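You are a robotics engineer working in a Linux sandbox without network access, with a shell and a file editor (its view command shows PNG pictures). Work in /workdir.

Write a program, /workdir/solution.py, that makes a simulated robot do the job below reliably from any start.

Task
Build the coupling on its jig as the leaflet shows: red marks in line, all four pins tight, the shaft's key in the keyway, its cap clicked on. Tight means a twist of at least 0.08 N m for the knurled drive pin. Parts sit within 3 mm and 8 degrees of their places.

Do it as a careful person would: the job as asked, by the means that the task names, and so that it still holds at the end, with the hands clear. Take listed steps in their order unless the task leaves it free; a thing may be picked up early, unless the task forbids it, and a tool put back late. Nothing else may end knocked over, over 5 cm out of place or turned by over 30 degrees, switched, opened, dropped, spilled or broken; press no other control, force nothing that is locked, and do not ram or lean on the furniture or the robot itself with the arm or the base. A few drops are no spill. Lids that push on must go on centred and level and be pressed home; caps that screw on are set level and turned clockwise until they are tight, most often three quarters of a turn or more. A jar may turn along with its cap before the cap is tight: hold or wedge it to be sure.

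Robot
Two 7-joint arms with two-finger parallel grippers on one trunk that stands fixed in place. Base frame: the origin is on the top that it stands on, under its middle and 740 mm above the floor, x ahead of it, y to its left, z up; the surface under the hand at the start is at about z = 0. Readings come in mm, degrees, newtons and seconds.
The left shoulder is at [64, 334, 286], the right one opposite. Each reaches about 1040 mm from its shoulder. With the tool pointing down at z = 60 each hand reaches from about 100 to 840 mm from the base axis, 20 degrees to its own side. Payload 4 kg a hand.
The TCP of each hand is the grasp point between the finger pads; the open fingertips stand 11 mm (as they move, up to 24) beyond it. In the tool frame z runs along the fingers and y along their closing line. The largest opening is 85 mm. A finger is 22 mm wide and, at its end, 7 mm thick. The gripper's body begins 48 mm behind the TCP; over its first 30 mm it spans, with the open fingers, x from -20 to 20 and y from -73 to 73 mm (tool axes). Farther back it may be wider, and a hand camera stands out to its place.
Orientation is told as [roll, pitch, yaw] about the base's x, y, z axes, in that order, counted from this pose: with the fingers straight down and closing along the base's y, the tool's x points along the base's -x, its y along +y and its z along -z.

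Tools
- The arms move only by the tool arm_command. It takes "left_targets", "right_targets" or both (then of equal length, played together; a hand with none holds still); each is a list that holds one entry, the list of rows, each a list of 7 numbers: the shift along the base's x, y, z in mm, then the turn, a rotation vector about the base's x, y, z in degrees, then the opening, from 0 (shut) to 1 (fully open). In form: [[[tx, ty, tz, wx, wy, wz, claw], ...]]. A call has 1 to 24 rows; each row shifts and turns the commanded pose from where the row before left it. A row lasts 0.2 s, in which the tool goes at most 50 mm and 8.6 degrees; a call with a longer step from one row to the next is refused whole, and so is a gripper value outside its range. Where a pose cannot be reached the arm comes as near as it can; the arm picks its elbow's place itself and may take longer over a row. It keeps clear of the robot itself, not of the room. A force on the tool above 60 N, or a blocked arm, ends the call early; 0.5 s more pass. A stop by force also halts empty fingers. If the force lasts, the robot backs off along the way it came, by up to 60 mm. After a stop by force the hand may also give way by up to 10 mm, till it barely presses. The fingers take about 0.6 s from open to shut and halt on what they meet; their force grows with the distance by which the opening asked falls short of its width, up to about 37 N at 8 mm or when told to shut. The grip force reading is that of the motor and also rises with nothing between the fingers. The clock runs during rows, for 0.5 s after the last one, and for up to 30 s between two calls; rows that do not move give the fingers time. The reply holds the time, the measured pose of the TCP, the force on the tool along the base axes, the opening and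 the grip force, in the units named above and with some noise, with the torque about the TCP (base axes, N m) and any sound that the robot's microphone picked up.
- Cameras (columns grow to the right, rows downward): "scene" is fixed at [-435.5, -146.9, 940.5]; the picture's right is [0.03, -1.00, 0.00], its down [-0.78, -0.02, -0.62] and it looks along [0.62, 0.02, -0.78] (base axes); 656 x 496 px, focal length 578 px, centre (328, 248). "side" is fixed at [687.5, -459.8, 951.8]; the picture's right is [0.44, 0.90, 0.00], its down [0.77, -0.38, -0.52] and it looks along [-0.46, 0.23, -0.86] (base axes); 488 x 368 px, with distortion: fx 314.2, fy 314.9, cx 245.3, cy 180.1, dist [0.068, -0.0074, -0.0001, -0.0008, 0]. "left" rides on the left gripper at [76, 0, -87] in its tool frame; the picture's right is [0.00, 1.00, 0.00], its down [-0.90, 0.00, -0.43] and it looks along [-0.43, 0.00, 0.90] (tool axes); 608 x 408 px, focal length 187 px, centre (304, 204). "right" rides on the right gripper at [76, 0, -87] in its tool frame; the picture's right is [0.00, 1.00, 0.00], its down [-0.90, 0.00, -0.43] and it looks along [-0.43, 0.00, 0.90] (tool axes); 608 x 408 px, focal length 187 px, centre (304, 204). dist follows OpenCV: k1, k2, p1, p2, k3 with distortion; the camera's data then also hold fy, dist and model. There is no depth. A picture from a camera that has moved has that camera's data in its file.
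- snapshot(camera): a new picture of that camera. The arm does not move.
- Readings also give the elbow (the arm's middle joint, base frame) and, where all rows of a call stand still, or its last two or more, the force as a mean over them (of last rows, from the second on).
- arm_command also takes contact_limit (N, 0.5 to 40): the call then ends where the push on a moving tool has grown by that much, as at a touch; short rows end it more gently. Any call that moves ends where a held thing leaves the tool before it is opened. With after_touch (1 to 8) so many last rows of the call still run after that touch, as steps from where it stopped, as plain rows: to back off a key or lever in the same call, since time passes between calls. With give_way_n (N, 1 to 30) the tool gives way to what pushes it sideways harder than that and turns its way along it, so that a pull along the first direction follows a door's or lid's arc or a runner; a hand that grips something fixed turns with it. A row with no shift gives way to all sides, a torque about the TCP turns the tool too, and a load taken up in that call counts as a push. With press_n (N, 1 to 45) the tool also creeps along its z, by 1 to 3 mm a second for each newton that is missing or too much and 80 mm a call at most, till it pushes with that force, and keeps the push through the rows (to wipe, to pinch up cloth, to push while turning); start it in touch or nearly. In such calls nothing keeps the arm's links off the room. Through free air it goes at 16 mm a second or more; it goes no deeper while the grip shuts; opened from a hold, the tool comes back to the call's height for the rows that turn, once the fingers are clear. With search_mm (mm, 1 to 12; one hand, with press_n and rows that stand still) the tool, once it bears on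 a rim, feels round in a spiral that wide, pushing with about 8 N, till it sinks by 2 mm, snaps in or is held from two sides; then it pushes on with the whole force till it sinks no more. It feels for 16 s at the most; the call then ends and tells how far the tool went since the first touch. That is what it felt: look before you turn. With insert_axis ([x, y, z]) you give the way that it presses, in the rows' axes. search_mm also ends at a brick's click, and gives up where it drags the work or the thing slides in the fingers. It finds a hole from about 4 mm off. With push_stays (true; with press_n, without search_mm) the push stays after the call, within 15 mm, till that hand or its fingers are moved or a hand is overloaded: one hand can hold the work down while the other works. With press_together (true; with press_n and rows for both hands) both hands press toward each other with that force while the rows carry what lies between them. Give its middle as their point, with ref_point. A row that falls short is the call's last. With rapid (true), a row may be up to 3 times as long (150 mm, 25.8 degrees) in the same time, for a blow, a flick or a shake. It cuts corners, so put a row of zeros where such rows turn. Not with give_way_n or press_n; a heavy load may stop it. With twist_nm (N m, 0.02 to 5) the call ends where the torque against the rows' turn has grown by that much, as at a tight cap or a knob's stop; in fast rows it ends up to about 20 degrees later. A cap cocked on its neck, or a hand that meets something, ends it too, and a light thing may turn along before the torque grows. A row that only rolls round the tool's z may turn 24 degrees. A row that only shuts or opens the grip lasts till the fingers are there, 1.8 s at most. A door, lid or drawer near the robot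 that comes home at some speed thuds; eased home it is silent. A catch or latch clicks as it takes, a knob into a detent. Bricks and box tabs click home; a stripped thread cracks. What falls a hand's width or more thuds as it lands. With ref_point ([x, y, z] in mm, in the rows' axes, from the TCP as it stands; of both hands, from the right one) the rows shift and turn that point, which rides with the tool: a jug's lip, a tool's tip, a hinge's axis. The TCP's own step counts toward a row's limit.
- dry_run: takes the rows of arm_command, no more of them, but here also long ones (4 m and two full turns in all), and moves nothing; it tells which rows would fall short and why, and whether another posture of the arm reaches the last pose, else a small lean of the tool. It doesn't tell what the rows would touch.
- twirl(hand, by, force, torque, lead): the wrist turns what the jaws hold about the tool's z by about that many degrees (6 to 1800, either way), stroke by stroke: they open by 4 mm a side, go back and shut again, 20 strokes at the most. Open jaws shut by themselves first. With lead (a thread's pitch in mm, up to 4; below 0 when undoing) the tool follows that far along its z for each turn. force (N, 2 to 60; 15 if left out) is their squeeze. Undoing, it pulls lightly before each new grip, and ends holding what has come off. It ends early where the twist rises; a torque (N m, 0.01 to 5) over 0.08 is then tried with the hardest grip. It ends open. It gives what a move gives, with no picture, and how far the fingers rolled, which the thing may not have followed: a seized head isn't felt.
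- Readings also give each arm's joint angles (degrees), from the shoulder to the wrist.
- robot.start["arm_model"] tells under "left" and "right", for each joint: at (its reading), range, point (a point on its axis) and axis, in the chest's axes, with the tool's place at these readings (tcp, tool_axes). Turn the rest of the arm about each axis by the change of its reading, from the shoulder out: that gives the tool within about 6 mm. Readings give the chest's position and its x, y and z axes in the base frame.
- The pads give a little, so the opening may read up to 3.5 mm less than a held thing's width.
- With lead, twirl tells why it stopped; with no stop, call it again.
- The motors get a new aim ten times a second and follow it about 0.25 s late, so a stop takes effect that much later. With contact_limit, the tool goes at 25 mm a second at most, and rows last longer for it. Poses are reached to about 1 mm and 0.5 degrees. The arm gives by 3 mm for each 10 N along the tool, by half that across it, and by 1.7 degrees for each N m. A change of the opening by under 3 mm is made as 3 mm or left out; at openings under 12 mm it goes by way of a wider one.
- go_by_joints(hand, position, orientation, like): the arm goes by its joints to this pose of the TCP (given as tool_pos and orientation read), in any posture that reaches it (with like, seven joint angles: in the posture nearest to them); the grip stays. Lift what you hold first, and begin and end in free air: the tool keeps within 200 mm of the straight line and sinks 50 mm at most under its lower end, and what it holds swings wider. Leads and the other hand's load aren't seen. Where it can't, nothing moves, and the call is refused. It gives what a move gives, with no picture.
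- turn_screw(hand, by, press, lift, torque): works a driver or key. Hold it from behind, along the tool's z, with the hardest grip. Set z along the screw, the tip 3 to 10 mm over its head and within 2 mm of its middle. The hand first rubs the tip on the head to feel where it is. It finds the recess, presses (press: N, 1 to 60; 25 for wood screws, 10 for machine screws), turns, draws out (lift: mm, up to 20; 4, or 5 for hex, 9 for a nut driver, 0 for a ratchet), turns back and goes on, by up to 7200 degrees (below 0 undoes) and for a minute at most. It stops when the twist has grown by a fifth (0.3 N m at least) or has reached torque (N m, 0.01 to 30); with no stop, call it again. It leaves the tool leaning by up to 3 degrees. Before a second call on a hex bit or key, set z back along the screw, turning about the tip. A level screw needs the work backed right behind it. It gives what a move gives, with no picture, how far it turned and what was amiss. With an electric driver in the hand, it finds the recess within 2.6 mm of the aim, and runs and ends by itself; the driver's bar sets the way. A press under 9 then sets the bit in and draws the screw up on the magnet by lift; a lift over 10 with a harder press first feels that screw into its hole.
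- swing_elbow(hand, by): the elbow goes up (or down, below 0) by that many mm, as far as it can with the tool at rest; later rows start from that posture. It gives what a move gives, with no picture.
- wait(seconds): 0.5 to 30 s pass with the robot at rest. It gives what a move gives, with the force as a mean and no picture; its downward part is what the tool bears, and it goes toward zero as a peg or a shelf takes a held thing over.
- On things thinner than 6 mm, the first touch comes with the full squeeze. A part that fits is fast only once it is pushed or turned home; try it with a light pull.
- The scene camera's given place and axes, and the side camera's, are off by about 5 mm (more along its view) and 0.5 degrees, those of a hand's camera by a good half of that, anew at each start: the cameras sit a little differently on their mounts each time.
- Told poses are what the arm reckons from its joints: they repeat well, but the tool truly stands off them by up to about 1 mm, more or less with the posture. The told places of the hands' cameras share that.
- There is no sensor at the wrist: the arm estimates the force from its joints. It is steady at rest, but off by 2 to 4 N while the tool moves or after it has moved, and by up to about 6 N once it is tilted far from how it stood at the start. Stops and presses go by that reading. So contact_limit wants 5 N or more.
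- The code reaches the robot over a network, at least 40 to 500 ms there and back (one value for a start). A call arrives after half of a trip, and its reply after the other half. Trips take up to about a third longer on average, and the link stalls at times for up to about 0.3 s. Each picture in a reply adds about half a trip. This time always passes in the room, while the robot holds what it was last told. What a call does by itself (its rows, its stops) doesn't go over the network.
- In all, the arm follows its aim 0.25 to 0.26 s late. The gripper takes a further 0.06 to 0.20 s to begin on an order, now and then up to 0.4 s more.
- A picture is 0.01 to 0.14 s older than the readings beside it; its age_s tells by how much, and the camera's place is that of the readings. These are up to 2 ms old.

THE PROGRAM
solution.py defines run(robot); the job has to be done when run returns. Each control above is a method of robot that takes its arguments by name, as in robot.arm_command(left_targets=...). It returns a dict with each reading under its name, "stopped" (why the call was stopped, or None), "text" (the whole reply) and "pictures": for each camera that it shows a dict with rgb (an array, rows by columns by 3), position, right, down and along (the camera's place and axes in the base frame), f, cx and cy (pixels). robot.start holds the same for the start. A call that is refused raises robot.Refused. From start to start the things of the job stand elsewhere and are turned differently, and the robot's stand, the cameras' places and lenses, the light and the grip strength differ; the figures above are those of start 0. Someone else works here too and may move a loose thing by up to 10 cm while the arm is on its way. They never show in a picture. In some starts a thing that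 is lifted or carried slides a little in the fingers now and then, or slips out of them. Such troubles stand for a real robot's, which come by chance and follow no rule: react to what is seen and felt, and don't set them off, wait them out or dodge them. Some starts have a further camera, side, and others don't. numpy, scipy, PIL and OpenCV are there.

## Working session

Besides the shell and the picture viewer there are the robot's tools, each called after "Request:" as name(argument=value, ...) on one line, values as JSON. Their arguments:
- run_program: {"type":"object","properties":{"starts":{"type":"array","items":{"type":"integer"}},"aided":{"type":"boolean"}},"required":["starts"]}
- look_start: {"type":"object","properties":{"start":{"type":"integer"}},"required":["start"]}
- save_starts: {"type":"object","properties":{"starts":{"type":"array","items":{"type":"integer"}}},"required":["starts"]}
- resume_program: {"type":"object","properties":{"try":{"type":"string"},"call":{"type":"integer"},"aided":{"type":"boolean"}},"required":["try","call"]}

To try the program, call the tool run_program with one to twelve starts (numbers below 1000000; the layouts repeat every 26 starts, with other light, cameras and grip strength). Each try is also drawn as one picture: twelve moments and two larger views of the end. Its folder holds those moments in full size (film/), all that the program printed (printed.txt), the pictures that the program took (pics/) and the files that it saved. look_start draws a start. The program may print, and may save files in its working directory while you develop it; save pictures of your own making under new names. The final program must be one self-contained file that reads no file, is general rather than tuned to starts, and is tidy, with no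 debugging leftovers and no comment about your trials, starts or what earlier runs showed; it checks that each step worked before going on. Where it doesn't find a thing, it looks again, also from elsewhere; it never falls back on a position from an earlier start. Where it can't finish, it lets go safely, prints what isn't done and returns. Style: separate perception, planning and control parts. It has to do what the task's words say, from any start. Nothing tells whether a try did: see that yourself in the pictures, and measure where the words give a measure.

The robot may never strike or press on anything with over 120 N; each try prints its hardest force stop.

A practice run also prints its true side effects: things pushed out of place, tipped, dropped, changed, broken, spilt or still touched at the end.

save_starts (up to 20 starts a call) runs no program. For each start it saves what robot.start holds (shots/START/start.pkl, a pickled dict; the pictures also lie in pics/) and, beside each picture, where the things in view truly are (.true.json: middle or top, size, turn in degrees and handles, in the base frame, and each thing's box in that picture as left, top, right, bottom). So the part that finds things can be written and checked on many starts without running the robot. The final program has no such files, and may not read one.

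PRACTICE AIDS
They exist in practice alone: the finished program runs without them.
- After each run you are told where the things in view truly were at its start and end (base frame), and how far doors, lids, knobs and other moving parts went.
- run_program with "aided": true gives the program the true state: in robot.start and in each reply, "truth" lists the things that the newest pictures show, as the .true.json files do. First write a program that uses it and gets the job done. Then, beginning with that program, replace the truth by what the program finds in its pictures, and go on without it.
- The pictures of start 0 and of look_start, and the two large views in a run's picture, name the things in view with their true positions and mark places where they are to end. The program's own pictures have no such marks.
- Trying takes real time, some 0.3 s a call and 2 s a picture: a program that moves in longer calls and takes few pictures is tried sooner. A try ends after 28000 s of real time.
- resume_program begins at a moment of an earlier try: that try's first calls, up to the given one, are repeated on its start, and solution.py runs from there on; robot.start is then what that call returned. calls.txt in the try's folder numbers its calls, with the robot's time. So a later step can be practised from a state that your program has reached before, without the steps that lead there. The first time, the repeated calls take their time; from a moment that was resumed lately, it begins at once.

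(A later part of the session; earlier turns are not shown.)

```bash
cd /workdir && grep -h -E "stray|>>|seat .* True" runs/020*/log.txt | grep -v "found again" | cut -c1-170 | sed 's/  */ /g'; echo; grep -n -A60 "INJECTED drop at \[ 395" runs/020_start9/log.txt | grep -v -E "go_by|look " | cut -c1-200; tail -22 runs/020_start9/log.txt | cut -c1-200
```

```text
>> put in bush 2: INJECTED drop at [301. 73. 30.] tilt 0 from jig 187
 stray bush at [281.7 71.8 26. ] [113, 115, 117, 119] sure 0.63 [281. 72.4 12.3] err [0. 0.4 1.3] tilt 88/90 1s
>> put in bush 2: the right arm was stopped on its way: stopped (right hand): the held thing left the tool; the commanded pose is now the measured one
 stray bush at [304.5 -16.1 26. ] [182, 184, 186, 188] sure 0.61 [303.8 -16.9 12.3] err [-0.2 1.1 1.3] tilt 89/90 1s
>> put in bush 2: INJECTED drop at [314. 3. 40.] tilt 43 from jig 255
 stray bush at [342.7 -10.6 26. ] [229, 231, 233, 235] sure 0.47 [343.8 -12.1 12.5] err [-0.2 0.9 1.5] tilt 87/90 1s
>> put on the spacer: INJECTED drop at [228. 361. 23.] tilt 1 from jig 134
 stray spacer at [226.2 359.8 26. ] [361, 363, 366, 368] sure 0.29 [223. 361.1 5.4] no truth 1s
>> put on the spacer: INJECTED drop at [199. 230. 101.] tilt 0 from jig 0
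 stray spacer at [199.5 230.5 80.3] [394, 396, 399, 402] sure 0.40 [200.3 229.7 80. ] no truth 3s
>> put on the spacer: INJECTED drop at [260. 97. 76.] tilt 13 from jig 146
 stray spacer at [261.6 92.9 26. ] [446, 448, 450, 453] sure 0.38 [268.4 94.4 4.8] no truth 2s
 stray spacer at [199.5 230.5 80.3] [428, 430, 433, 436] sure 0.11 [176. 188.9 63.7] no truth 5s
 stray spacer at [ 36.6 -477.1 26. ] [476, 478, 481, 483] sure 0.02 [ 42.3 -475.2 8.2] no truth 2s
 stray spacer at [ -59.4 -486.1 26. ] [534, 536, 538, 540] sure 0.08 [ -32.5 -500.2 8.3] no truth 2s
>> The spacer was not found.
>> put on the spacer: no spacer is in sight
 stray spacer at [258. 100. 26.] [565, 568, 570, 573] sure 0.36 [268.5 94.4 5. ] no truth 2s
 stray spacer at [199.5 230.5 80.3] [546, 548, 551, 554] sure 0.10 [175.9 188.8 61.7] no truth 4s
 stray spacer at [ -84. -467. 26.] [597, 599, 601, 603] sure 0.02 [ -66.3 -489.4 8.7] no truth 2s
 stray spacer at [ 36. -479. 26.] [606, 608, 610, 612] sure 0.03 [ 60.3 -476.2 7.9] no truth 2s
 stray spacer at [ -57. -482. 26.] [665, 667, 669, 671] sure 0.04 [ -29.5 -498. 8.9] no truth 3s
>> The spacer was not found.
>> put on the spacer: no spacer is in sight
 stray spacer at [258. 94. 26.] [695, 698, 700, 703] sure 0.36 [268.4 94.4 4.9] no truth 3s
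 stray spacer at [199.5 230.5 80.3] [676, 678, 681, 684] sure 0.10 [174.5 189.8 62.7] no truth 6s
 stray spacer at [ -84. -467. 26.] [727, 729, 731, 733] sure 0.02 [ -61.3 -484.1 8.9] no truth 2s
 stray spacer at [ 39. -479. 26.] [736, 738, 740, 742] sure 0.03 [ 41.1 -473.9 6.4] no truth 3s
>> The spacer was not found.
>> put on the spacer: no spacer is in sight
>> Not done: put on the spacer; put on the flange, red marks in line; put in pin 1; put in pin 2; put in pin 3; put in pin 4; tighten pin 1; tighten pin 2; tighten pin 3;
>> put in bush 1: INJECTED drop at [ 420. -248. 98.] tilt 0 from jig 88
 stray bush at [ 511.1 -153.2 26. ] [95, 97, 99, 101] sure 0.66 [ 512.9 -152.9 12.1] err [0.9 0.1 0.1] tilt 1/0 1s
>> put in bush 2: INJECTED drop at [ 489. -289. 32.] tilt 0 from jig 158
 stray bush at [ 490.3 -290.8 26. ] [146, 148, 151, 154] sure 0.67 [ 489.4 -289.4 12.8] err [-0.6 0.6 0.8] tilt 1/0 1s
>> put in bush 2: INJECTED drop at [ 417. -283. 90.] tilt 0 from jig 87
 stray bush at [ 385.9 -335.8 26. ] [187, 189, 192, 195] sure 0.65 [ 387.4 -337. 12.9] err [-0.6 1. 0.9] tilt 1/180 1s
>> put in the spigot: the hand did not get hold of the spigot
>> put in the spigot: INJECTED drop at [ 332. -261. 95.] tilt 0 from jig 2
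 stray spigot at [ 342.1 -343.4 26. ] [304, 307, 310, 313] sure 0.14 [ 337.8 -340. 1.4] err [ -1.2 -76. -69.6] tilt 60/74 1s
 stray spigot at [ 414.1 -274.4 26. ] [316, 319, 322, 325] sure 0.07 [ 385.1 -261.5 47.8] err [ 46.1 2.5 -23.2] tilt 30/74 1s
 stray spigot at [ 387.1 -391.4 26. ] [328, 330, 333, 336] sure 0.29 [ 385.4 -393.2 5.8] err [ 46.4 -129.2 -65.2] tilt 83/74 1s
>> put in the spigot: no way to bring a spigot to its place
 stray spigot at [ 341.9 -343.7 26. ] [354, 357, 360, 363] sure 0.14 [ 337.3 -340.6 6.8] err [ -1.7 -76.6 -64.2] tilt 79/74 1s
 stray spigot at [ 497.9 -502.7 26. ] [366, 368, 371, 374] sure 0.18 [ 496.9 -506. 16.1] err [ 157.9 -242. -54.9] tilt 87/74 1s
>> put in the spigot: no way to bring a spigot to its place
 stray spigot at [ 501.4 -501.5 26. ] [384, 386, 389, 392] sure 0.19 [ 500.9 -503.4 16.2] err [ 161.9 -239.4 -54.8] tilt 86/74 1s
>> put in the spigot: no way to bring a spigot to its place
 stray spigot at [ 343.4 -342.9 26. ] [402, 405, 408, 411] sure 0.14 [ 339.9 -340.9 0.4] err [ 0.9 -76.9 -70.6] tilt 55/74 1s
 stray spigot at [ 499.4 -501.9 26. ] [414, 416, 419, 422] sure 0.21 [ 498.2 -505.5 13.7] err [ 159.2 -241.5 -57.3] tilt 80/74 1s
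>> put in the spigot: no way to bring a spigot to its place
>> Not done: put in the spigot; put on the spacer; put on the flange, red marks in line; put in pin 1; put in pin 2; put in pin 3; put in pin 4; tighten pin 1; tighten pi
>> put in bush 1: INJECTED drop at [ 431. -242. 96.] tilt 0 from jig 101
 stray bush at [ 429.9 -243.1 26. ] [92, 94, 96, 98] sure 0.65 [ 431.8 -242.1 12.1] err [-0.2 -1.1 0.1] tilt 1/0 1s
>> put in bush 1: INJECTED drop at [ 434. -241. 96.] tilt 0 from jig 104
 stray bush at [ 414.2 -230.5 26. ] [139, 141, 144, 147] sure 0.57 [ 414.1 -229. 11.7] err [ 0.1 -1. 0.7] tilt 90/90 1s
>> put in bush 1: INJECTED drop at [ 422. -209. 32.] tilt 90 from jig 105
 stray bush at [ 402.6 -228. 26. ] [181, 184, 187, 190] sure 0.54 [ 402.7 -226.8 11.6] err [-0.3 -0.8 0.6] tilt 86/90 2s
>> put in bush 1: INJECTED drop at [ 431. -163. 31.] tilt 90 from jig 140
 stray bush at [ 420.4 -179.4 26. ] [227, 229, 231, 233] sure 0.50 [ 421.7 -179.5 11.9] err [-0.3 -0.5 0.9] tilt 88/90 1s
>> put in bush 1: INJECTED drop at [ 431. -163. 32.] tilt 0 from jig 140
 stray bush at [ 432.4 -167. 26. ] [272, 274, 276, 278] sure 0.65 [ 431.6 -166.7 12.4] err [-0.4 -0.7 0.4] tilt 0/180 1s
>> put in bush 2: INJECTED drop at [ 380. -135. 32.] tilt 0 from jig 136
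 stray bush at [ 375.7 -115.6 26. ] [331, 333, 335, 337] sure 0.58 [ 375.9 -114. 11.6] err [-0.1 0. 0.6] tilt 89/90 1s
>> put in bush 2: INJECTED drop at [282. -24. 32.] tilt 0 from jig 244
 stray bush at [277.1 -28.4 26. ] [383, 385, 387, 389] sure 0.66 [277.4 -28.6 12.3] err [-0.6 -0.6 0.3] tilt 1/0 2s
>> put in the spigot: INJECTED drop at [ 330. -263. 95.] tilt 0 from jig 2
 stray spigot at [ 250.9 -252.5 26. ] [484, 487, 490, 493] sure 0.12 [ 252. -242. 2.] err [-94. 16. -70.] tilt 73/89 2s
 stray spigot at [ 340.9 -342.5 26. ] [498, 501, 504, 507] sure 0.16 [ 338.4 -341. 9.3] err [ -7.6 -83. -62.7] tilt 86/89 2s
>> put in the spigot: no way to bring a spigot to its place
 stray spigot at [ 339.9 -342.5 26. ] [532, 535, 538, 541] sure 0.15 [ 348.4 -342.1 5. ] err [ 2.4 -84.1 -67. ] tilt 86/89 2s
 stray spigot at [ 249.9 -252.5 26. ] [547, 550, 553, 556] sure 0.12 [ 252.4 -256. 4.8] err [-93.6 2. -67.2] tilt 83/89 2s
 stray spigot at [ 174.9 -195.5 26. ] [559, 562, 565, 567] sure 0.11 [ 181.2 -198.4 0.5] err [-164.8 59.6 -71.5] tilt 85/89 2s
 stray spigot at [ 332.2 -262.2 70.3] [510, 512, 514, 516] sure 0.15 [ 337.2 -256.8 92.4] err [-8.8 1.2 20.4] tilt 37/89 4s
>> The spigot was not found.
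>> put in the spigot: no spigot is in sight
 stray spigot at [ 249.7 -251.7 26. ] [653, 656, 659, 662] sure 0.16 [ 252.3 -244.9 5.8] err [-93.7 13.1 -66.2] tilt 82/89 1s
>> put in the spigot: no way to bring a spigot to its place
 stray spigot at [ 103.8 -504.4 26. ] [685, 688, 691, 693] sure 0.02 [ 88.4 -527.1 2.9] err [-257.6 -269.1 -69.1] tilt 82/89 2s
 stray spigot at [ 250.8 -249.4 26. ] [698, 701, 704, 706] sure 0.11 [ 252.2 -256.4 6.2] err [-93.8 1.6 -65.8] tilt 83/89 2s
 stray spigot at [ 340.8 -342.4 26. ] [711, 714, 717, 720] sure 0.19 [ 338.1 -339.6 14. ] err [ -7.9 -81.6 -58. ] tilt 72/89 2s
>> put in the spigot: no way to bring a spigot to its place
 stray spigot at [ 247.6 -251.6 26. ] [745, 748, 751, 753] sure 0.14 [ 252.3 -256.5 6.4] err [-93.7 1.5 -65.6] tilt 81/89 3s
 stray spigot at [ 61.6 -437.6 26. ] [757, 759, 761, 763] sure 0.19 [ 54.9 -406.6 44.8] err [-291.1 -148.6 -27.2] tilt 48/89 2s
>> put in the spigot: no way to bring a spigot to its place
>> Not done: put in the spigot; put on the spacer; put on the flange, red marks in line; put in pin 1; put in pin 2; put in pin 3; put in pin 4; tighten pin 1; tighten pi
 stray pin at [ 424.2 -293.4 26. ] [60, 62, 65, 68] sure 0.38 [ 424. -293.3 15.9] err [-0. 0.7 0.9] tilt 103/103 1s
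>> put in bush 2: INJECTED drop at [ 546. -392. 31.] tilt 0 from jig 250
 stray bush at [ 541.3 -390. 26. ] [113, 115, 118, 121] sure 0.65 [ 541.7 -389.3 12.7] err [ 0.7 -0.3 0.7] tilt 1/0 1s
>> put in bush 2: INJECTED drop at [ 452. -342. 60.] tilt 0 from jig 145
 stray bush at [ 417.5 -322.6 26. ] [154, 156, 159, 162] sure 0.64 [ 418.6 -323.8 12.6] err [0.6 0.2 0.6] tilt 1/180 1s
>> put in bush 2: INJECTED drop at [ 504. -305. 32.] tilt 0 from jig 178
 stray bush at [ 505.9 -303.8 26. ] [186, 188, 191, 194] sure 0.61 [ 505.1 -305. 12.7] err [1.1 0. 0.7] tilt 1/0 1s
>> put in bush 4: INJECTED drop at [ 395. -279. 102.] tilt 12 from jig 66
 stray bush at [ 332.1 -261.2 70.3] [250, 252, 254, 256] sure 0.18 [ 330.6 -304.5 69.8] err [-1.4 1.5 11.8] tilt 22/0 2s
>> put in bush 4: the hand did not get hold of the bush
>> put in bush 4: the bush is not where it was
 stray bush at [ 332.1 -261.2 70.3] [290, 292, 294, 296] sure 0.36 [ 333.1 -305.3 57.6] err [ 1.1 0.7 -0.4] tilt 2/0 2s
>> put in bush 4: no way to bring a bush to its place
 stray bush at [ 332.1 -261.2 70.3] [309, 311, 313, 315] sure 0.19 [ 331.2 -216. 64.1] err [-0.8 2. 6.1] tilt 8/0 2s
>> put in bush 4: no way to bring a bush to its place
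 stray bush at [ 332.1 -261.2 70.3] [330, 332, 334, 336] sure 0.20 [ 333.7 -218.2 69.9] err [ 1.7 -0.2 11.9] tilt 23/0 2s
>> put in bush 4: the hand did not get hold of the bush
>> Not done: put in bush 4; put in the spigot; put on the spacer; put on the flange, red marks in line; put in pin 1; put in pin 2; put in pin 3; put in pin 4; tighten pi

292:>> put in bush 4: INJECTED drop at [ 395. -279.  102.] tilt 12 from jig 66
301-     seat bush 0.32 False err [-42.9 -43.4   0.3] tilt 0/0
310-     spots []
311-     stray bush at [ 332.1 -261.2   70.3] [250, 252, 254, 256] sure 0.18 [ 330.6 -304.5   69.8] err [-1.4  1.5 11.8] tilt 22/0 2s
312->> The bush was found again.
313-TRANSFER bush [ 330.6 -304.5   69.8] left stage 19 0 22.0 42.0 3.8 [ 74.4  44.1   0.   74.5  18.8  45.6 -18.3] [ 61.9  36.2   0.  108.7   0.   35.1 -84.4]
314-   265 690.5 set_opening arm_c l  [190.1, 267.7, 447.7] [1.1, -0.3, 0.1] 42.4 
320-     refine bush 0.51 err [-0.  -2.5 11.8] tilt 22/0
321-TRANSFER bush [ 332.  -308.5   69.8] left stage 8 -12 22.0 42.0 3.7 [ 72.7  54.6   0.   48.2  10.8  71.7 -16.7] [61.6 42.8  0.  94.7 -0.4 54.5 -1.3]
322-   271 708.9 set_opening arm_c l  [304.7, -285.6, 149.8] [2.0, 1.0, 1.0] 42.4 
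325-     refine bush 0.40 err [ 3.4 -5.6 11.8] tilt 22/0
326-TRANSFER bush [ 335.4 -311.6   69.8] left stage 9 -12 22.0 42.0 4.1 [ 71.6  54.7   0.   47.8   9.2  71.3 -22.4] [62.7 42.7  0.  94.8  1.2 54.5  4. ]
327-   274 715.5 set_opening arm_c l  [313.7, -303.9, 155.9] [3.2, 0.4, -0.3] 42.4 
330-     refine bush 0.38 err [ 5.2 -5.5 11.8] tilt 22/0
331-   277 719.3 move arm_c l  [325.7, -307.7, 125.9] [0.5, 0.2, 1.3] 42.4 
332-   278 720.9 move arm_c l  [325.5, -306.8, 127.4] [1.1, 0.2, 1.0] 42.4 
333-   279 723.7 move arm_c l {'contact_limit': 7.0} [331.5, -309.2, 97.4] [1.3, -0.2, 0.4] 42.4 
334-   280 725.5 set_opening arm_c l  [331.5, -309.2, 97.5] [1.3, -0.2, 0.4] 0.0 
335-   281 727.1 set_opening arm_c l  [331.5, -309.2, 97.4] [1.4, -0.2, 0.4] 41.9 
336-   282 729.3 move arm_c l  [320.6, -304.6, 156.8] [0.6, 1.2, -1.9] 41.9 
337->> put in bush 4: the hand did not get hold of the bush
338-TRANSFER bush [ 337.2 -311.5   69.8] right stage -16 -38 22.0 42.0 7.7 [-11.7  18.1   0.  119.8 -14.   55.2 -22.8] [ 22.2  40.9   0.  121.9 -50.9  47.  -22. ]
339-   283 737.6 set_opening arm_c r  [-221.1, -567.8, 447.2] [0.1, -0.6, -0.3] 41.9 
345-     refine bush 0.32 err [10.2 -9.  11.8] tilt 22/0
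346->> put in bush 4: the bush is not where it was
   344 look left look_from
     spots []
     stray bush at [ 332.1 -261.2   70.3] [330, 332, 334, 336] sure 0.20 [ 333.7 -218.2   69.9] err [ 1.7 -0.2 11.9] tilt 23/0 2s
>> The bush was found again.
TRANSFER bush [ 333.7 -218.2   69.9] left stage -11 12 22.0 42.0 4.3 [ 60.3  60.7   0.   34.9  -4.6  94.1 -30.4] [  68.3   40.8    0.    99.4   11.1   49.  -143.7]
   345 926.7 set_opening arm_c l  [412.2, -182.2, 230.1] [0.2, 1.5, 0.2] 41.9 
   346 930.3 <genexpr> go_by l  [348.8, -228.1, 156.3] [2.2, 1.0, -0.5] 41.9 
   347 look left confirm
     refine bush 0.53 err [ 5.2 -2.2 11.9] tilt 23/0
   348 932.7 move arm_c l  [346.5, -227.0, 126.6] [2.1, 2.0, 0.9] 41.9 
   349 934.2 move arm_c l  [347.8, -226.9, 127.3] [0.2, 2.4, -0.3] 41.9 
   350 937.0 move arm_c l {'contact_limit': 7.0} [343.4, -224.3, 98.0] [1.4, -0.2, 0.3] 41.9 
   351 938.5 move arm_c l  [342.3, -224.5, 98.0] [2.0, 1.6, -0.5] 41.9 
   352 940.2 set_opening arm_c l  [342.3, -224.5, 97.8] [1.9, 1.6, -0.5] 0.0 
   353 941.9 set_opening arm_c l  [342.3, -224.5, 97.8] [2.0, 1.7, -0.5] 42.4 
   354 944.0 move arm_c l  [351.8, -230.1, 156.5] [0.1, 1.4, -1.2] 42.4 
>> put in bush 4: the hand did not get hold of the bush
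STEP clear the left hand after call 354
   355 947.1 <genexpr> go_by l  [366.7, 30.1, 415.3] [2.0, 0.0, 1.2] 42.4 
   356 950.2 <genexpr> go_by l  [189.4, 267.4, 447.4] [2.3, -0.7, 0.3] 42.4 
STEP clear the right hand after call 356
>> Not done: put in bush 4; put in the spigot; put on the spacer; put on the flange, red marks in line; put in pin 1; put in pin 2; put in pin 3; put in pin 4; tighten pin 1; tighten pin 2; tighten pi
```

```bash
cd /workdir && ls && wc -l src/*.py && cat build.sh && cat src/00_doc.py src/20_things.py
```

```text
build.sh
pics
res.sh
runs
shots
solution.py
src
src_018
start0
tmp
util.py
     6 src/00_doc.py
    93 src/10_geometry.py
   156 src/20_things.py
   207 src/30_vision.py
   142 src/35_edges.py
   123 src/36_parts.py
   138 src/37_strays.py
   188 src/40_arm.py
   204 src/50_plan.py
   129 src/52_path.py
   236 src/55_grasp.py
   128 src/60_control.py
   213 src/70_look.py
   284 src/80_job.py
  2247 total
#!/bin/bash
# usage: build.sh [extra files...]
cd /workdir; cat src/[0-8]*.py "$@" > solution.py
"""Builds the pin and bush coupling on its jig, following the leaflet.

The cameras find the jig and the loose parts. One arm at a time then looks at a part closely, picks it up, carries it
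low over the bench and feels it into its seat. A part that has moved, slipped or fallen over is searched for, set
right on the bench and fitted afresh.
"""

# ======================================================================================
# The work station and the parts
# ======================================================================================

# The jig's frame: origin on the bench under the fixed flange, x toward its red mark.
JIG_TOP = 62.3
FLANGE_RADIUS = 60.0
FLANGE_PLATE = 12.0
HUB_RADIUS = 20.5
HOLES = 44.0 * direction(np.array([45.0, 135.0, 225.0, 315.0]))
JIG_PLATE = (0.0, 0.0, 124.0, 156.0, 10.0)  # middle x and y, then the size along x, y and z
RACKS = ((55.0, 210.0, 36.0, 176.0, 26.0), (55.0, -200.0, 46.0, 120.0, 14.0))
LEAFLET = (420.0, 193.0, 265.0)  # its frame has x toward the reader

STOCK_DEPTH, STOCK_HEIGHT = 240.0, 135.0  # the strip along the back wall, where boxes stand


@dataclass(frozen=True)
class Kind:
    """A turned part. Its frame has z along its axis from the end that goes in first, x toward its key or mark."""
    name: str
    count: int
    profile: tuple  # cylinders as (radius, from z, to z)
    colours: tuple  # one for each cylinder
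    mouths: tuple = ()  # the rims of its holes as (radius, z, x, y)
    looks: tuple = ()  # its profile as pictures show it, where polished metal mirrors the bench
    bevel: float = 0.0  # how much smaller its rims look
    chamfer: float = 0.0  # how far from its ends they lie
    grip_depth: float = 0.0  # how far the fingertips reach over it when it is taken from above
    keyed: bool = False
    reversible: bool = False

    @property
    def length(self):
        return self.profile[-1][2]

    @property
    def radius(self):
        return max(radius for radius, _, _ in self.profile)

    def radius_at(self, z):
        return max(radius for radius, z0, z1 in self.profile if z0 <= np.clip(z, 0.0, self.length) <= z1)


def bolt_circle(radius, z):
    return tuple((radius, z, x, y) for x, y, _ in HOLES)


JIG = Kind("jig", 1, ((FLANGE_RADIUS, JIG_TOP - 0.5, JIG_TOP),), ("pale",), (*bolt_circle(11.6, JIG_TOP), (10.4, JIG_TOP, 0, 0)))
BUSH = Kind("bush", 4, ((11.0, 0.0, 24.0),), ("orange",), ((5.35, 0.0, 0, 0), (5.35, 24.0, 0, 0)),
            bevel=0.2, chamfer=0.6, grip_depth=10.0, reversible=True)
SPIGOT = Kind("spigot", 1, ((10.0, 0.0, 34.0),), ("pale",), bevel=0.2, chamfer=0.8, grip_depth=15.0, reversible=True)
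SPACER = Kind("spacer", 1, ((21.0, 0.0, 10.0),), ("orange",), ((10.5, 0.0, 0, 0), (10.5, 10.0, 0, 0)),
              bevel=0.4, grip_depth=8.0, reversible=True)
FLANGE = Kind("flange", 1, ((FLANGE_RADIUS, 0.0, FLANGE_PLATE), (HUB_RADIUS, FLANGE_PLATE, 30.0)), ("pale", "pale"),
              (*bolt_circle(6.3, FLANGE_PLATE), (10.1, 30.0, 0, 0)), grip_depth=15.0, keyed=True)
PIN = Kind("pin", 4, ((5.0, 0.0, 24.0), (6.0, 24.0, 36.0), (8.5, 36.0, 60.0)), ("pale", "pale", "dark"),
           looks=((4.2, 1.0, 23.5), (5.5, 23.5, 35.5), (8.5, 35.5, 59.5)), bevel=0.3, grip_depth=14.0)
SHAFT = Kind("shaft", 1, ((10.0, 0.0, 76.0),), ("pale",), bevel=0.2, chamfer=0.8, grip_depth=26.0, keyed=True)
CAP = Kind("cap", 1, ((12.5, 0.0, 18.0),), ("red",), ((10.0, 0.0, 0, 0),), chamfer=1.2, grip_depth=14.0)
KINDS = (FLANGE, SPACER, CAP, BUSH, PIN, SHAFT, SPIGOT)


@dataclass(eq=False)
class Part:
    kind: Kind
    pose: np.ndarray
    fitted: bool = False
    turned: float = 0.0  # how far it has been screwed in

    @property
    def middle(self):
        return self.point(self.kind.length / 2)

    @property
    def tilt(self):
        return np.degrees(np.arccos(np.clip(self.pose[2, 2], -1.0, 1.0)))

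    @property
    def lying(self):
        return 40.0 < self.tilt < 140.0

    @property
    def at_rest(self):
        """Whether it stands or lies the way that such parts are laid out."""
        return abs(self.tilt - 90.0) < 4.0 if self.kind is PIN else self.tilt < 6.0

    def point(self, along):
        return self.pose[:3, 3] + along * self.pose[:3, 2]

    def reversed(self):
        """The same body with its ends changed round."""
        return Part(self.kind, self.pose @ make_pose(self.kind.length * UP, spin(0, 180.0)))


@dataclass
class Station:
    """What is known of the bench."""
    jig: np.ndarray = None
    leaflet: np.ndarray = None
    wall: float = None
    parts: list = field(default_factory=list)
    lost: list = field(default_factory=list)  # parts to look for, as they were last seen
    surveyed: bool = False  # whether the loose parts are where they are listed

    def loose(self, kind=None):
        return [part for part in self.parts if not part.fitted and kind in (None, part.kind)]

    def fitted(self, kind=None):
        return [part for part in self.parts if part.fitted and kind in (None, part.kind)]

    def free_places(self, kind):
        """The places on the jig, in its frame, that still wait for a part of this kind."""
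        taken = [apply(np.linalg.inv(self.jig), [part.middle])[0] for part in self.fitted(kind)]
        return [place for place in (HOLES if kind.count > 1 else np.zeros((1, 3)))
                if all(np.linalg.norm((place - other)[:2]) > 15.0 for other in taken)]

    def coupling_top(self):
        return max([JIG_TOP] + [part.point(part.kind.length)[2] for part in self.fitted()])


def lying_pose(kind, middle, heading, rise=0.0):
    """A part on its side whose axis points to the heading, rising by that angle; its x points up."""
    axes = spin(2, np.asarray(heading) + 180.0) @ spin(1, rise - 90.0)
    return make_pose(middle - kind.length / 2 * axes[..., 2], axes)


def resting_pose(kind, middle, yaw):
    """The usual pose of a loose part on the bench: a pin lies, the others stand."""
    return lying_pose(PIN, (*middle[:2], PIN.radius), yaw) if kind is PIN else upright((*middle[:2], 0.0), yaw)


@dataclass(frozen=True)
class Seat:
    """Where a part is to go."""
    pose: np.ndarray
    entry: float = 0.0  # how far above that pose it meets the mouth of its hole
    short: float = 0.0  # how far above that pose the hand lets go of it
    on_bench: bool = False


# For each kind: the height of its foot over the fixed flange's top, then the seat's entry and short.
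SEATS = {BUSH: (-16.0, 16.0, 4.0), SPIGOT: (-16.0, 16.0, 0.0), SPACER: (0.0, 18.0, 0.0), FLANGE: (10.0, 8.0, 0.0),
         PIN: (-12.3, 34.3, 5.0), SHAFT: (18.0, 22.0, 0.0), CAP: (78.7, 15.3, 1.2)}


def seat_on(jig, kind, place=(0.0, 0.0, 0.0)):
    height, entry, short = SEATS[kind]
    return Seat(jig @ upright(place + (JIG_TOP + height) * UP), entry, short)


def seated_pose(jig, kind, place):
    """Where a part comes to rest once it is let go; a pin stands on its thread until it is turned."""
    seat = seat_on(jig, kind, place)
    return shifted(seat.pose, seat.short * (kind is PIN) * UP)
```

```bash
cd /workdir && cat src/70_look.py src/80_job.py
```

```text
class Eyes:
    """Carries the hand cameras about and keeps what is known of the station up to date."""

    SURVEYS = (grid([-110, 130], [-400, -140, 120, 380], [0]), grid([-190, 10, 210], [-520, -260, 0, 260, 520], [0]))
    SURVEY_AIM = (35, 0, 230)

    def __init__(self, arms):
        self.arms, self.planner, self.station = arms, arms.planner, arms.planner.station
        self.jig_as_seen = {}

    def find_station(self):
        """Finds the jig, the leaflet and the wall; the hands turn to look about if that is needed."""
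        arms, station = self.arms, self.station
        views = [arms.view_of(camera, picture) for camera, picture in arms.reading["pictures"].items()]
        sweeps = {side: 80.0 * np.sign(self.planner.joints[side][6] * self.planner.models[side].signs[6]) for side in SIDES}
        for least, rise in ((0.45, 40.0), (0.45, 0.0), (0.25, 0.0), (0.25, None)):
            jig_score, jig = find_jig(views)
            leaflet_score, leaflet = find_leaflet(views, jig)
            if min(jig_score, leaflet_score) > least:
                station.jig, station.leaflet, station.wall = jig, leaflet, find_back_wall(views, jig)
                return
            for side in SIDES if rise is not None else ():
                arms.move(side, shifted(arms.pose(side), rise * UP))
                pose = arms.pose(side)
                arms.move(side, make_pose(pose[:3, 3], spin(2, sweeps[side]) @ pose[:3, :3]))
                views.append(arms.look(side))
        raise Trouble("the jig was not found")

    def viewpoint(self, target, aim, sides=SIDES, heading=None, lean=0.0):
        ways = [self.planner.viewpoint(side, target, aim, self.arms.spheres(side), heading, lean) for side in sides]
        return min(filter(None, ways), key=lambda way: way.cost, default=None)

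    def look_from(self, way):
        self.arms.travel(way.side, way.joints)
        return self.arms.look(way.side)

    def calibrate(self, side):
        """Finds how the hand camera truly sits, by looking at the jig from all round."""
        top, views = self.station.jig[:3, 3] + JIG_TOP * UP, []
        heading = azimuth_of(top - self.planner.models[side].base)
        for turn, distance, lean in ((-135, 85, 0), (-45, 85, 0), (0, 85, 45), (0, 220, 0), (45, 85, 0), (135, 85, 0), (135, 85, -30)):
            way = self.viewpoint(top, (0, 0, distance), [side], heading + turn, lean)
            if way:
                views.append(self.look_from(way))
        fix, jig, match = calibrate_camera(views, self.station.jig)
        if len(views) < 3 or match < 0.4:
            raise Trouble(f"the {side} camera did not make out the jig")
        self.arms.camera_fix[side] = fix
        self.station.jig = self.jig_as_seen[side] = jig
        return views

    def survey(self, targets):
        """Both arms look over their share of these places."""
        shares, views = {side: [] for side in SIDES}, []
        for target in targets:
            way = self.viewpoint(target, self.SURVEY_AIM)
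            if way:
                shares[way.side].append(target)
        for side in sorted(SIDES, key=lambda s: np.linalg.norm(self.planner.models[s].base - self.station.jig[:3, 3])):
            if side not in self.jig_as_seen:
                views += self.calibrate(side)
            while shares[side]:
                here = self.arms.pose(side)[:3, 3]
                shares[side].sort(key=lambda target: -np.linalg.norm(target - here))
                way = self.viewpoint(shares[side].pop(), self.SURVEY_AIM, [side])
                if way:
                    views.append(self.look_from(way))
        return views

    def take_stock(self):
        """Lists the loose parts, looking from more places if some are not seen at first."""
        station, views = self.station, []
        for targets in self.SURVEYS:
            views += self.survey(apply(station.jig, targets))
            found = list_parts(views, station)
            if len(found) == sum(kind.count for kind in KINDS):
                break
        station.parts = [part for part in found if in_the_open(station, part)]
        for part in found:
            if not in_the_open(station, part) and not self.inspect(part.kind, part.middle):
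                station.lost.append(part)
        for kind in KINDS:
            unseen = kind.count - sum(part.kind is kind for part in found)
            station.lost += [Part(kind, station.jig) for _ in range(unseen)]
        station.surveyed = True

    def look_round(self, target, distance):
        """Close views of a point from all sides, by one arm as far as it can."""
        views, sides = [], SIDES
        for heading in (0.0, 90.0, 180.0, 270.0):
            way = self.viewpoint(target, (0, 0, distance), sides, heading, -10.0)
            if way:
                views.append(self.look_from(way))
                sides = [way.side]
        return views

    def inspect(self, kind, place):
        """Looks closely for a part that lies about a place in any way, and lists it; tells whether it is there."""
        views = self.look_round(place * (1, 1, 0) + 12.0 * UP, 90.0 + kind.radius)
        return self.list_stray(views, kind, place * (1, 1, 0) + 26.0 * UP, (24.0, 24.0, 24.0))

    def list_stray(self, views, kind, place, reach):
        station, solids = self.station, self.planner.known_solids() + [FLOOR]
        sureness, part = fit_stray(views, kind, place, reach, solids) if views else (0.0, None)
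        if sureness < 0.16 or any(overlap(part, other) for other in station.loose()):
            return False
        if kind is SHAFT:
            turn_to_key(views, part, solids)
        if in_the_open(station, part):
            settle_stray(views, part, solids)
        station.parts.append(part)
        return True

    def list_seated(self, views, kind):
        """Lists a part that has dropped into a free seat of its own; tells whether there is one."""
        for place in self.station.free_places(kind) if views else ():
            part = Part(kind, seated_pose(self.jig_as_seen[views[0].name], kind, place))
            if shows_in_seat(views, part, self.planner.known_solids()):
                part.fitted = kind is not CAP and (kind is not FLANGE or self.marks_in_line(views, part))
                self.station.parts.append(part)
                return True
        return False

    def search(self, lost):
        """Looks for a part near where it was last seen, on the coupling, and then all over the bench."""
        station, kind, views, tried = self.station, lost.kind, [], []
        last, top = lost.middle * (1, 1, 0), station.jig[:3, 3] + station.coupling_top() * UP
        close = self.look_round(top, 110.0) if np.linalg.norm((last - top)[:2]) < 150.0 else []
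        if self.list_seated(close, kind):
            return True
        for half_size, targets in ((260.0, last + circle(90.0, 0.0, 4)), *((800.0, apply(station.jig, t)) for t in self.SURVEYS)):
            views += [hide_listed(view, station) for view in self.survey(targets)]
            for spot in unexplained_spots(views, station, kind, last, half_size) if views else ():
                if all(np.linalg.norm(spot - other) > 15.0 for other in tried):
                    tried.append(spot)
                    if self.inspect(kind, spot):
                        return True
            if self.list_stray(close, kind, top, (60.0, 60.0, 36.0)):
                return True
            close = []
        return False

    def find_lost(self):
        station = self.station
        while station.lost:
            station.surveyed = False
            found = self.search(station.lost[0])
            station.surveyed = True
            print(f"The {station.lost.pop(0).kind.name} was {'found again' if found else 'not found'}.")

    def confirm(self, side, part):
        """Sets a loose part's pose by a close look, which it gives."""
        station, view, solids = self.station, self.arms.look(side), self.planner.bench_solids([part])
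        seen = Part(part.kind, part.pose)
        share = refine_part([view], seen, solids)
        if share < 0.55:
            others = [other for other in station.parts if other is not part]
            for _, near in find_parts([view], station, part.middle, 130, 1.5, [part.kind], 0.25):
                if not any(overlap(near, other) for other in others):
                    near_share = refine_part([view], near, solids)
                    if near_share > share + 0.1:
                        share, seen = near_share, near
        if share < 0.36:
            station.parts.remove(part)
            station.lost.append(part)
            raise Trouble(f"the {part.kind.name} is not where it was")
        part.pose = seen.pose
        return view

    def study_key(self, shaft):
        """Walks round the standing shaft until its key faces the camera; tells whether the key was seen."""
        heading, seen = None, False
        for _ in range(6):
            way = self.viewpoint(shaft.middle - 24.0 * UP, (0, 0, 125), heading=heading, lean=-15.0)
            if way is None:
                break
            self.arms.travel(way.side, way.joints)
            view = self.confirm(way.side, shaft)
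            camera = azimuth_of(view.pose[:3, 3] - shaft.middle)
            if turn_to_key([view], shaft, self.planner.bench_solids([shaft])):
                heading = azimuth_of(shaft.pose[:3, 0])
                if seen or abs(wrap(camera - heading)) < 30.0:
                    return True
                seen = True
            elif seen:
                break
            else:
                heading = (camera if heading is None else heading) + 105.0
        return seen

    def marks_in_line(self, views, flange):
        """Sets the seated flange's turn by its red mark and its holes; tells whether it is in line with the jig's mark."""
        marked = Part(FLANGE, flange.pose)
        if turn_to_mark(views, marked) > 0.3:
            flange.pose = marked.pose
        refine_part(views, flange, [])
        return abs(wrap(azimuth_of(flange.pose[:3, 0]) - azimuth_of(self.station.jig[:3, 0]))) < 4.0

    def see_coupling(self, side):
        """The jig's frame as this arm's camera finds it now; once the flange is on, its holes are what counts."""
        view = self.arms.look(side)
        solids = [solid for part in self.station.fitted() if part.kind is not FLANGE for solid in part_solids(part, 0.5)]
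        jig = self.jig_as_seen[side]
        for flange in self.station.fitted(FLANGE):
            guess = upright((*jig[:2, 3], flange.pose[2, 3]), azimuth_of(flange.pose[:3, 0]))
            share, pose = fit_edges([view], FLANGE, guess, solids, 2.0, 15.0)
            flange.pose = pose if share > 0.4 else guess
            return shifted(flange.pose, -flange.pose[2, 3] * UP)
        share, pose = fit_edges([view], JIG, jig, solids, 2.0, 2.5)
        self.jig_as_seen[side] = pose if share > 0.4 else jig
        return self.jig_as_seen[side]


class Hands:
    """The handling of one part at a time: picking it up, fitting it, and putting it back if that fails."""

    TIGHTENING_TORQUE = 0.15
    THREAD_TURN = 900.0  # a pin turns at least so far before it is home
    TWIRL_TIPS = JIG_TOP + 42.2  # the fingertips' height on a pin's head: just above the hub

    def __init__(self, arms, eyes):
        self.arms, self.eyes, self.planner, self.station = arms, eyes, arms.planner, arms.planner.station

    # ---- picking up

    def aim_at(self, transfer):
        """Brings the hand near the part and looks. Gives the pose to grasp it from, or None if it has moved."""
        part, planned = transfer.part, Part(transfer.part.kind, transfer.start)
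        self.arms.set_opening(transfer.side, transfer.opening)
        self.arms.travel(transfer.side, transfer.pick.joints)
        self.eyes.confirm(transfer.side, part)
        if np.linalg.norm(part.middle - planned.middle) > 4.0 or np.linalg.norm(turn_between(planned.pose, part.pose)) > 8.0:
            return None
        return part.pose @ np.linalg.inv(planned.pose) @ transfer.pick.poses[3]

    def grasp(self, transfer, grasp):
        """Takes hold of the part; gives its pose in the hand, where the jaws have centred it."""
        arms, side, part = self.arms, transfer.side, transfer.part
        arms.move(side, backed_off(grasp, 30.0))
        arms.settle(side, backed_off(grasp, 30.0))
        if arms.feel_toward(side, grasp) < 2.5:
            arms.settle(side, grasp)
            arms.set_opening(side, 0.0)
            if self.holding(transfer):
                hold = np.linalg.inv(arms.pose(side)) @ part.pose
                return shifted(hold, (0.0, -apply(np.linalg.inv(arms.pose(side)), [grasp[:3, 3]])[0, 1], 0.0))
            arms.set_opening(side, transfer.opening)
        arms.move(side, backed_off(grasp, LOOK_DISTANCE))
        raise Trouble(f"the hand did not get hold of the {part.kind.name}")

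    def holding(self, transfer):
        return -3.5 < self.arms.width(transfer.side) - transfer.width < 2.5

    def keep(self, transfer):
        if not self.holding(transfer):
            raise Trouble(f"the {transfer.part.kind.name} slipped in the fingers")

    # ---- putting down

    def let_go(self, transfer):
        arms, side = self.arms, transfer.side
        arms.set_opening(side, min(arms.width(side), transfer.width + 3.0) + RELEASE_PLAY)
        arms.load[side] = np.zeros((0, 4))
        arms.move(side, backed_off(arms.pose(side), 50.0))

    def set_down(self, transfer, target):
        arms, side = self.arms, transfer.side
        arms.feel_toward(side, shifted(target, 12.0 * UP))
        arms.feel_toward(side, shifted(target, -0.5 * UP), 10.0, 6.0)
        if arms.width(side) < 4.0:
            raise Trouble(f"the {transfer.part.kind.name} slipped out of the hand")
        self.let_go(transfer)

    def insert(self, transfer, target):
        """Lowers the part into its seat, feeling for the hole if it meets the rim."""
        arms, side, seat = self.arms, transfer.side, transfer.seat
        depth = seat.entry - seat.short
        above = shifted(target, (depth + 4.0) * UP)

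        def height():
            self.keep(transfer)
            return arms.pose(side)[2, 3] - target[2, 3]

        if arms.feel_toward(side, above) < 2.5:
            arms.settle(side, above)
            self.keep(transfer)
            arms.feel_toward(side, shifted(target, -0.7 * UP), 10.0, 6.0)
        if height() > 2.5:
            arms.rows(side, np.zeros((8, 6)), press_n=9.0, insert_axis=[0, 0, -1], search_mm=5.0)
        if height() > (3.5 if transfer.part.kind is PIN else min(depth / 2, 8.0)):
            arms.move(side, shifted(arms.pose(side), (depth + HOVER_HEIGHT - height()) * UP), 40.0)
            raise Trouble(f"the {transfer.part.kind.name} did not go in")

    def click_on(self, side):
        """Presses the cap, which sits on the shaft, until it is heard to snap."""
        arms, start = self.arms, self.arms.pose(side)
        for depth in (5.0, 8.0, 11.0, None):
            if any("snap" in sound for sound in arms.sounds):
                push = max(arms.reading[f"{side}_wrist_force"][2] - 3.0, 0.0)
                arms.move(side, shifted(arms.pose(side), 0.3 * push * UP), 10.0)
                return
            if depth:
                arms.move(side, shifted(start, -depth * UP), 5.0, contact_limit=32.0)
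        arms.move(side, shifted(start, (SEATS[CAP][1] + HOVER_HEIGHT) * UP), 40.0)
        raise Trouble("the cap did not click")

    def fit(self, transfer, hold, place):
        """Puts the held part, which hovers over its seat, into it."""
        arms, side, part = self.arms, transfer.side, transfer.part
        base = self.eyes.see_coupling(side)
        seat = seat_on(base, part.kind, place)
        axes = base[:3, :3] @ self.station.jig[:3, :3].T @ transfer.place.poses[2][:3, :3]
        arms.sounds.clear()
        self.insert(transfer, make_pose(seat.pose[:3, 3] + seat.short * UP - axes @ hold[:3, 3], axes))
        if part.kind is CAP:
            self.click_on(side)
        self.let_go(transfer)
        part.pose = seated_pose(base, part.kind, place)
        part.fitted = part.kind is not FLANGE or self.eyes.marks_in_line([arms.look(side)], part)

    # ---- whole moves

    def carry_out(self, transfer, place=None):
        """Takes a part to a spot on the bench, or to that place on the jig."""
        arms, side, part = self.arms, transfer.side, transfer.part
        grasp = self.aim_at(transfer)
        if grasp is None:
            return
        hold = self.grasp(transfer, grasp)
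        self.station.parts.remove(part)
        arms.load[side] = part_spheres(part.kind, hold)
        lifted = shifted(grasp, transfer.pick.poses[5][:3, 3] - transfer.pick.poses[4][:3, 3])
        posture, _ = self.planner.models[side].follow(self.planner.joints[side], lifted)
        path = arms.find_way(side, posture, transfer.place.joints)
        if path is None:
            self.let_go(transfer)
            self.station.parts.append(part)
            raise Trouble(f"no clear way to carry the {part.kind.name}")
        try:
            arms.move(side, lifted)
            self.keep(transfer)
            arms.travel(side, transfer.place.joints, path)
            self.keep(transfer)
            if transfer.seat.on_bench:
                self.set_down(transfer, transfer.place.poses[2])
                part.pose = transfer.end
            else:
                self.fit(transfer, hold, place)
        except Trouble:
            self.take_back(transfer, hold, posture, grasp)
            raise
        self.station.parts.append(part)

    def take_back(self, transfer, hold, posture, grasp):
        """After a mishap: puts the part back where it was picked up, or else notes where it left the hand."""
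        arms, side, part = self.arms, transfer.side, transfer.part
        arms.call("wait", seconds=0.5)
        if arms.width(side) > 4.0:
            with suppress(Trouble):
                arms.travel(side, posture)
                self.set_down(transfer, grasp)
                self.station.parts.append(part)
                return
        if arms.width(side) > 4.0:
            lowest = (apply(arms.pose(side), arms.spheres(side)[:, :3])[:, 2] - arms.spheres(side)[:, 3]).min()
            arms.feel_toward(side, shifted(arms.pose(side), -lowest * UP))
        self.station.lost.append(Part(part.kind, arms.pose(side) @ hold))
        self.let_go(transfer)

    def tighten(self, pin):
        """Turns a pin that stands in its hole until it is tight."""
        arms, width = self.arms, 2 * PIN.radius
        grips = tool_pose((*pin.pose[:2, 3], self.TWIRL_TIPS + fingertip_reach(width)), np.arange(0.0, 360.0, 15.0))
        hand = hand_spheres(width + 10.0)
        swept = np.vstack([np.column_stack([hand[:, :3] @ spin(2, turn), hand[:, 3]]) for turn in range(0, 360, 30)])
        poses = np.stack([backed_off(grips, 50.0), grips], 1)
        ways = [way for side in SIDES for way in self.planner.reach(side, poses, [hand, swept], [])]
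        if not ways:
            raise Trouble("a pin is out of reach")
        way = min(ways, key=lambda way: way.cost + (way.joints[6] / 100) ** 2)
        side = way.side
        arms.set_opening(side, width + 10.0)
        arms.travel(side, way.joints)
        flange = Post(self.station.jig[:3, 3], FLANGE_RADIUS, JIG_TOP + 21.0, 0.0)
        share, pose = fit_edges([arms.look(side)], PIN, pin.pose, [flange], 3.0)
        if share > 0.3:
            pin.pose = pose
        tight = self.screw_in(side, pin, way.poses[1][2, 3])
        arms.set_opening(side, width + 10.0)
        arms.move(side, backed_off(arms.pose(side), 50.0))
        if not tight:
            raise Trouble("a pin did not come tight")
        pin.pose = shifted(pin.pose, -SEATS[PIN][2] * UP)

    def screw_in(self, side, pin, height):
        """Twirls a pin; tells whether its thread has run out and the twist reaches the torque on grip after grip."""
        arms, stops = self.arms, 0
        for _ in range(10):
            if arms.feel_toward(side, tool_pose((*pin.pose[:2, 3], height), azimuth_of(arms.pose(side)[:3, 0]))) > 2.5:
                break
            reading = arms.call("twirl", hand=side, by=360, force=15, torque=self.TIGHTENING_TORQUE)
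            pin.turned += reading["fingers rolled"]
            if reading["stopped"] and "torque" not in reading["stopped"]:
                break
            stops = stops + 1 if reading["stopped"] else 0
            if stops >= (2 if pin.turned > self.THREAD_TURN else 5):
                return True
        return False


class Job:
    """The leaflet's steps in their order, each tried again after a fresh look if it goes wrong."""

    ATTEMPTS = 6

    def __init__(self, robot):
        self.station = Station()
        self.planner = Planner(robot.start, self.station)
        self.transfers = TransferPlanner(self.planner)
        self.arms = Arms(robot, self.planner)
        self.eyes = Eyes(self.arms)
        self.hands = Hands(self.arms, self.eyes)
        self.steps = [("find the jig", self.find_jig),
                      ("find the parts", self.eyes.take_stock),
                      ("make room", self.make_room),
                      *((f"put in bush {k}", self.fit, BUSH, k) for k in (1, 2, 3, 4)),
                      ("put in the spigot", self.fit, SPIGOT),
                      ("put on the spacer", self.fit, SPACER),
                      ("put on the flange, red marks in line", self.fit, FLANGE),
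                      *((f"put in pin {k}", self.fit, PIN, k) for k in (1, 2, 3, 4)),
                      *((f"tighten pin {k}", self.tighten, k) for k in (1, 2, 3, 4)),
                      ("put in the shaft, key in the keyway", self.fit, SHAFT),
                      ("click on the cap", self.fit, CAP)]

    def find_jig(self):
        self.eyes.find_station()
        self.planner.choose_rest()

    def make_room(self):
        """Brings into the open what the hands could not get at beside the finished coupling."""
        for kind in (PIN, SHAFT, CAP) * 2:
            self.eyes.find_lost()
            for part in filter(self.transfers.hemmed_in, self.station.loose(kind)):
                seat = seat_on(self.station.jig, kind, self.station.free_places(kind)[0])
                transfer = self.transfers.choose([part], seat, lambda _: False)
                if transfer:
                    with suppress(Trouble):
                        self.hands.carry_out(transfer)

    def fit(self, kind, number=1):
        """Goes on until so many parts of a kind are on the jig."""
        station = self.station
        for _ in range(12):
            self.eyes.find_lost()
            if len(station.fitted(kind)) >= number:
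                return
            parts, place = station.loose(kind), station.free_places(kind)[0]
            if not parts:
                station.lost.append(Part(kind, station.jig))
                raise Trouble(f"no {kind.name} is in sight")
            known = kind is not SHAFT or not parts[0].at_rest or self.eyes.study_key(parts[0])
            transfer = self.transfers.choose(parts, seat_on(station.jig, kind, place), lambda part: known and part.at_rest)
            if transfer is None:
                station.parts.remove(parts[0])
                station.lost.append(parts[0])
                raise Trouble(f"no way to bring a {kind.name} to its place")
            try:
                self.hands.carry_out(transfer, place)
            except Trouble:
                self.transfers.failed_grasps.append(transfer.pick.poses[3])
                raise
        raise Trouble(f"the {kind.name} did not get to its place")

    def tighten(self, number):
        self.hands.tighten(self.station.fitted(PIN)[number - 1])

    def attempt(self, name, action, *arguments):
        for _ in range(self.ATTEMPTS):
            try:
                action(*arguments)
                return True
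            except (Trouble, self.arms.robot.Refused) as trouble:
                print(f"{name}: {trouble}")
        return False

    def run(self):
        while self.steps and self.attempt(*self.steps[0]):
            self.steps.pop(0)
        for side in sorted(self.planner.rest, key=self.arms.resting.__contains__):
            self.attempt(f"clear the {side} hand", self.arms.rest, side)
        print("Not done: " + "; ".join(step[0] for step in self.steps) if self.steps else "The coupling is built.")


def run(robot):
    Job(robot).run()
```

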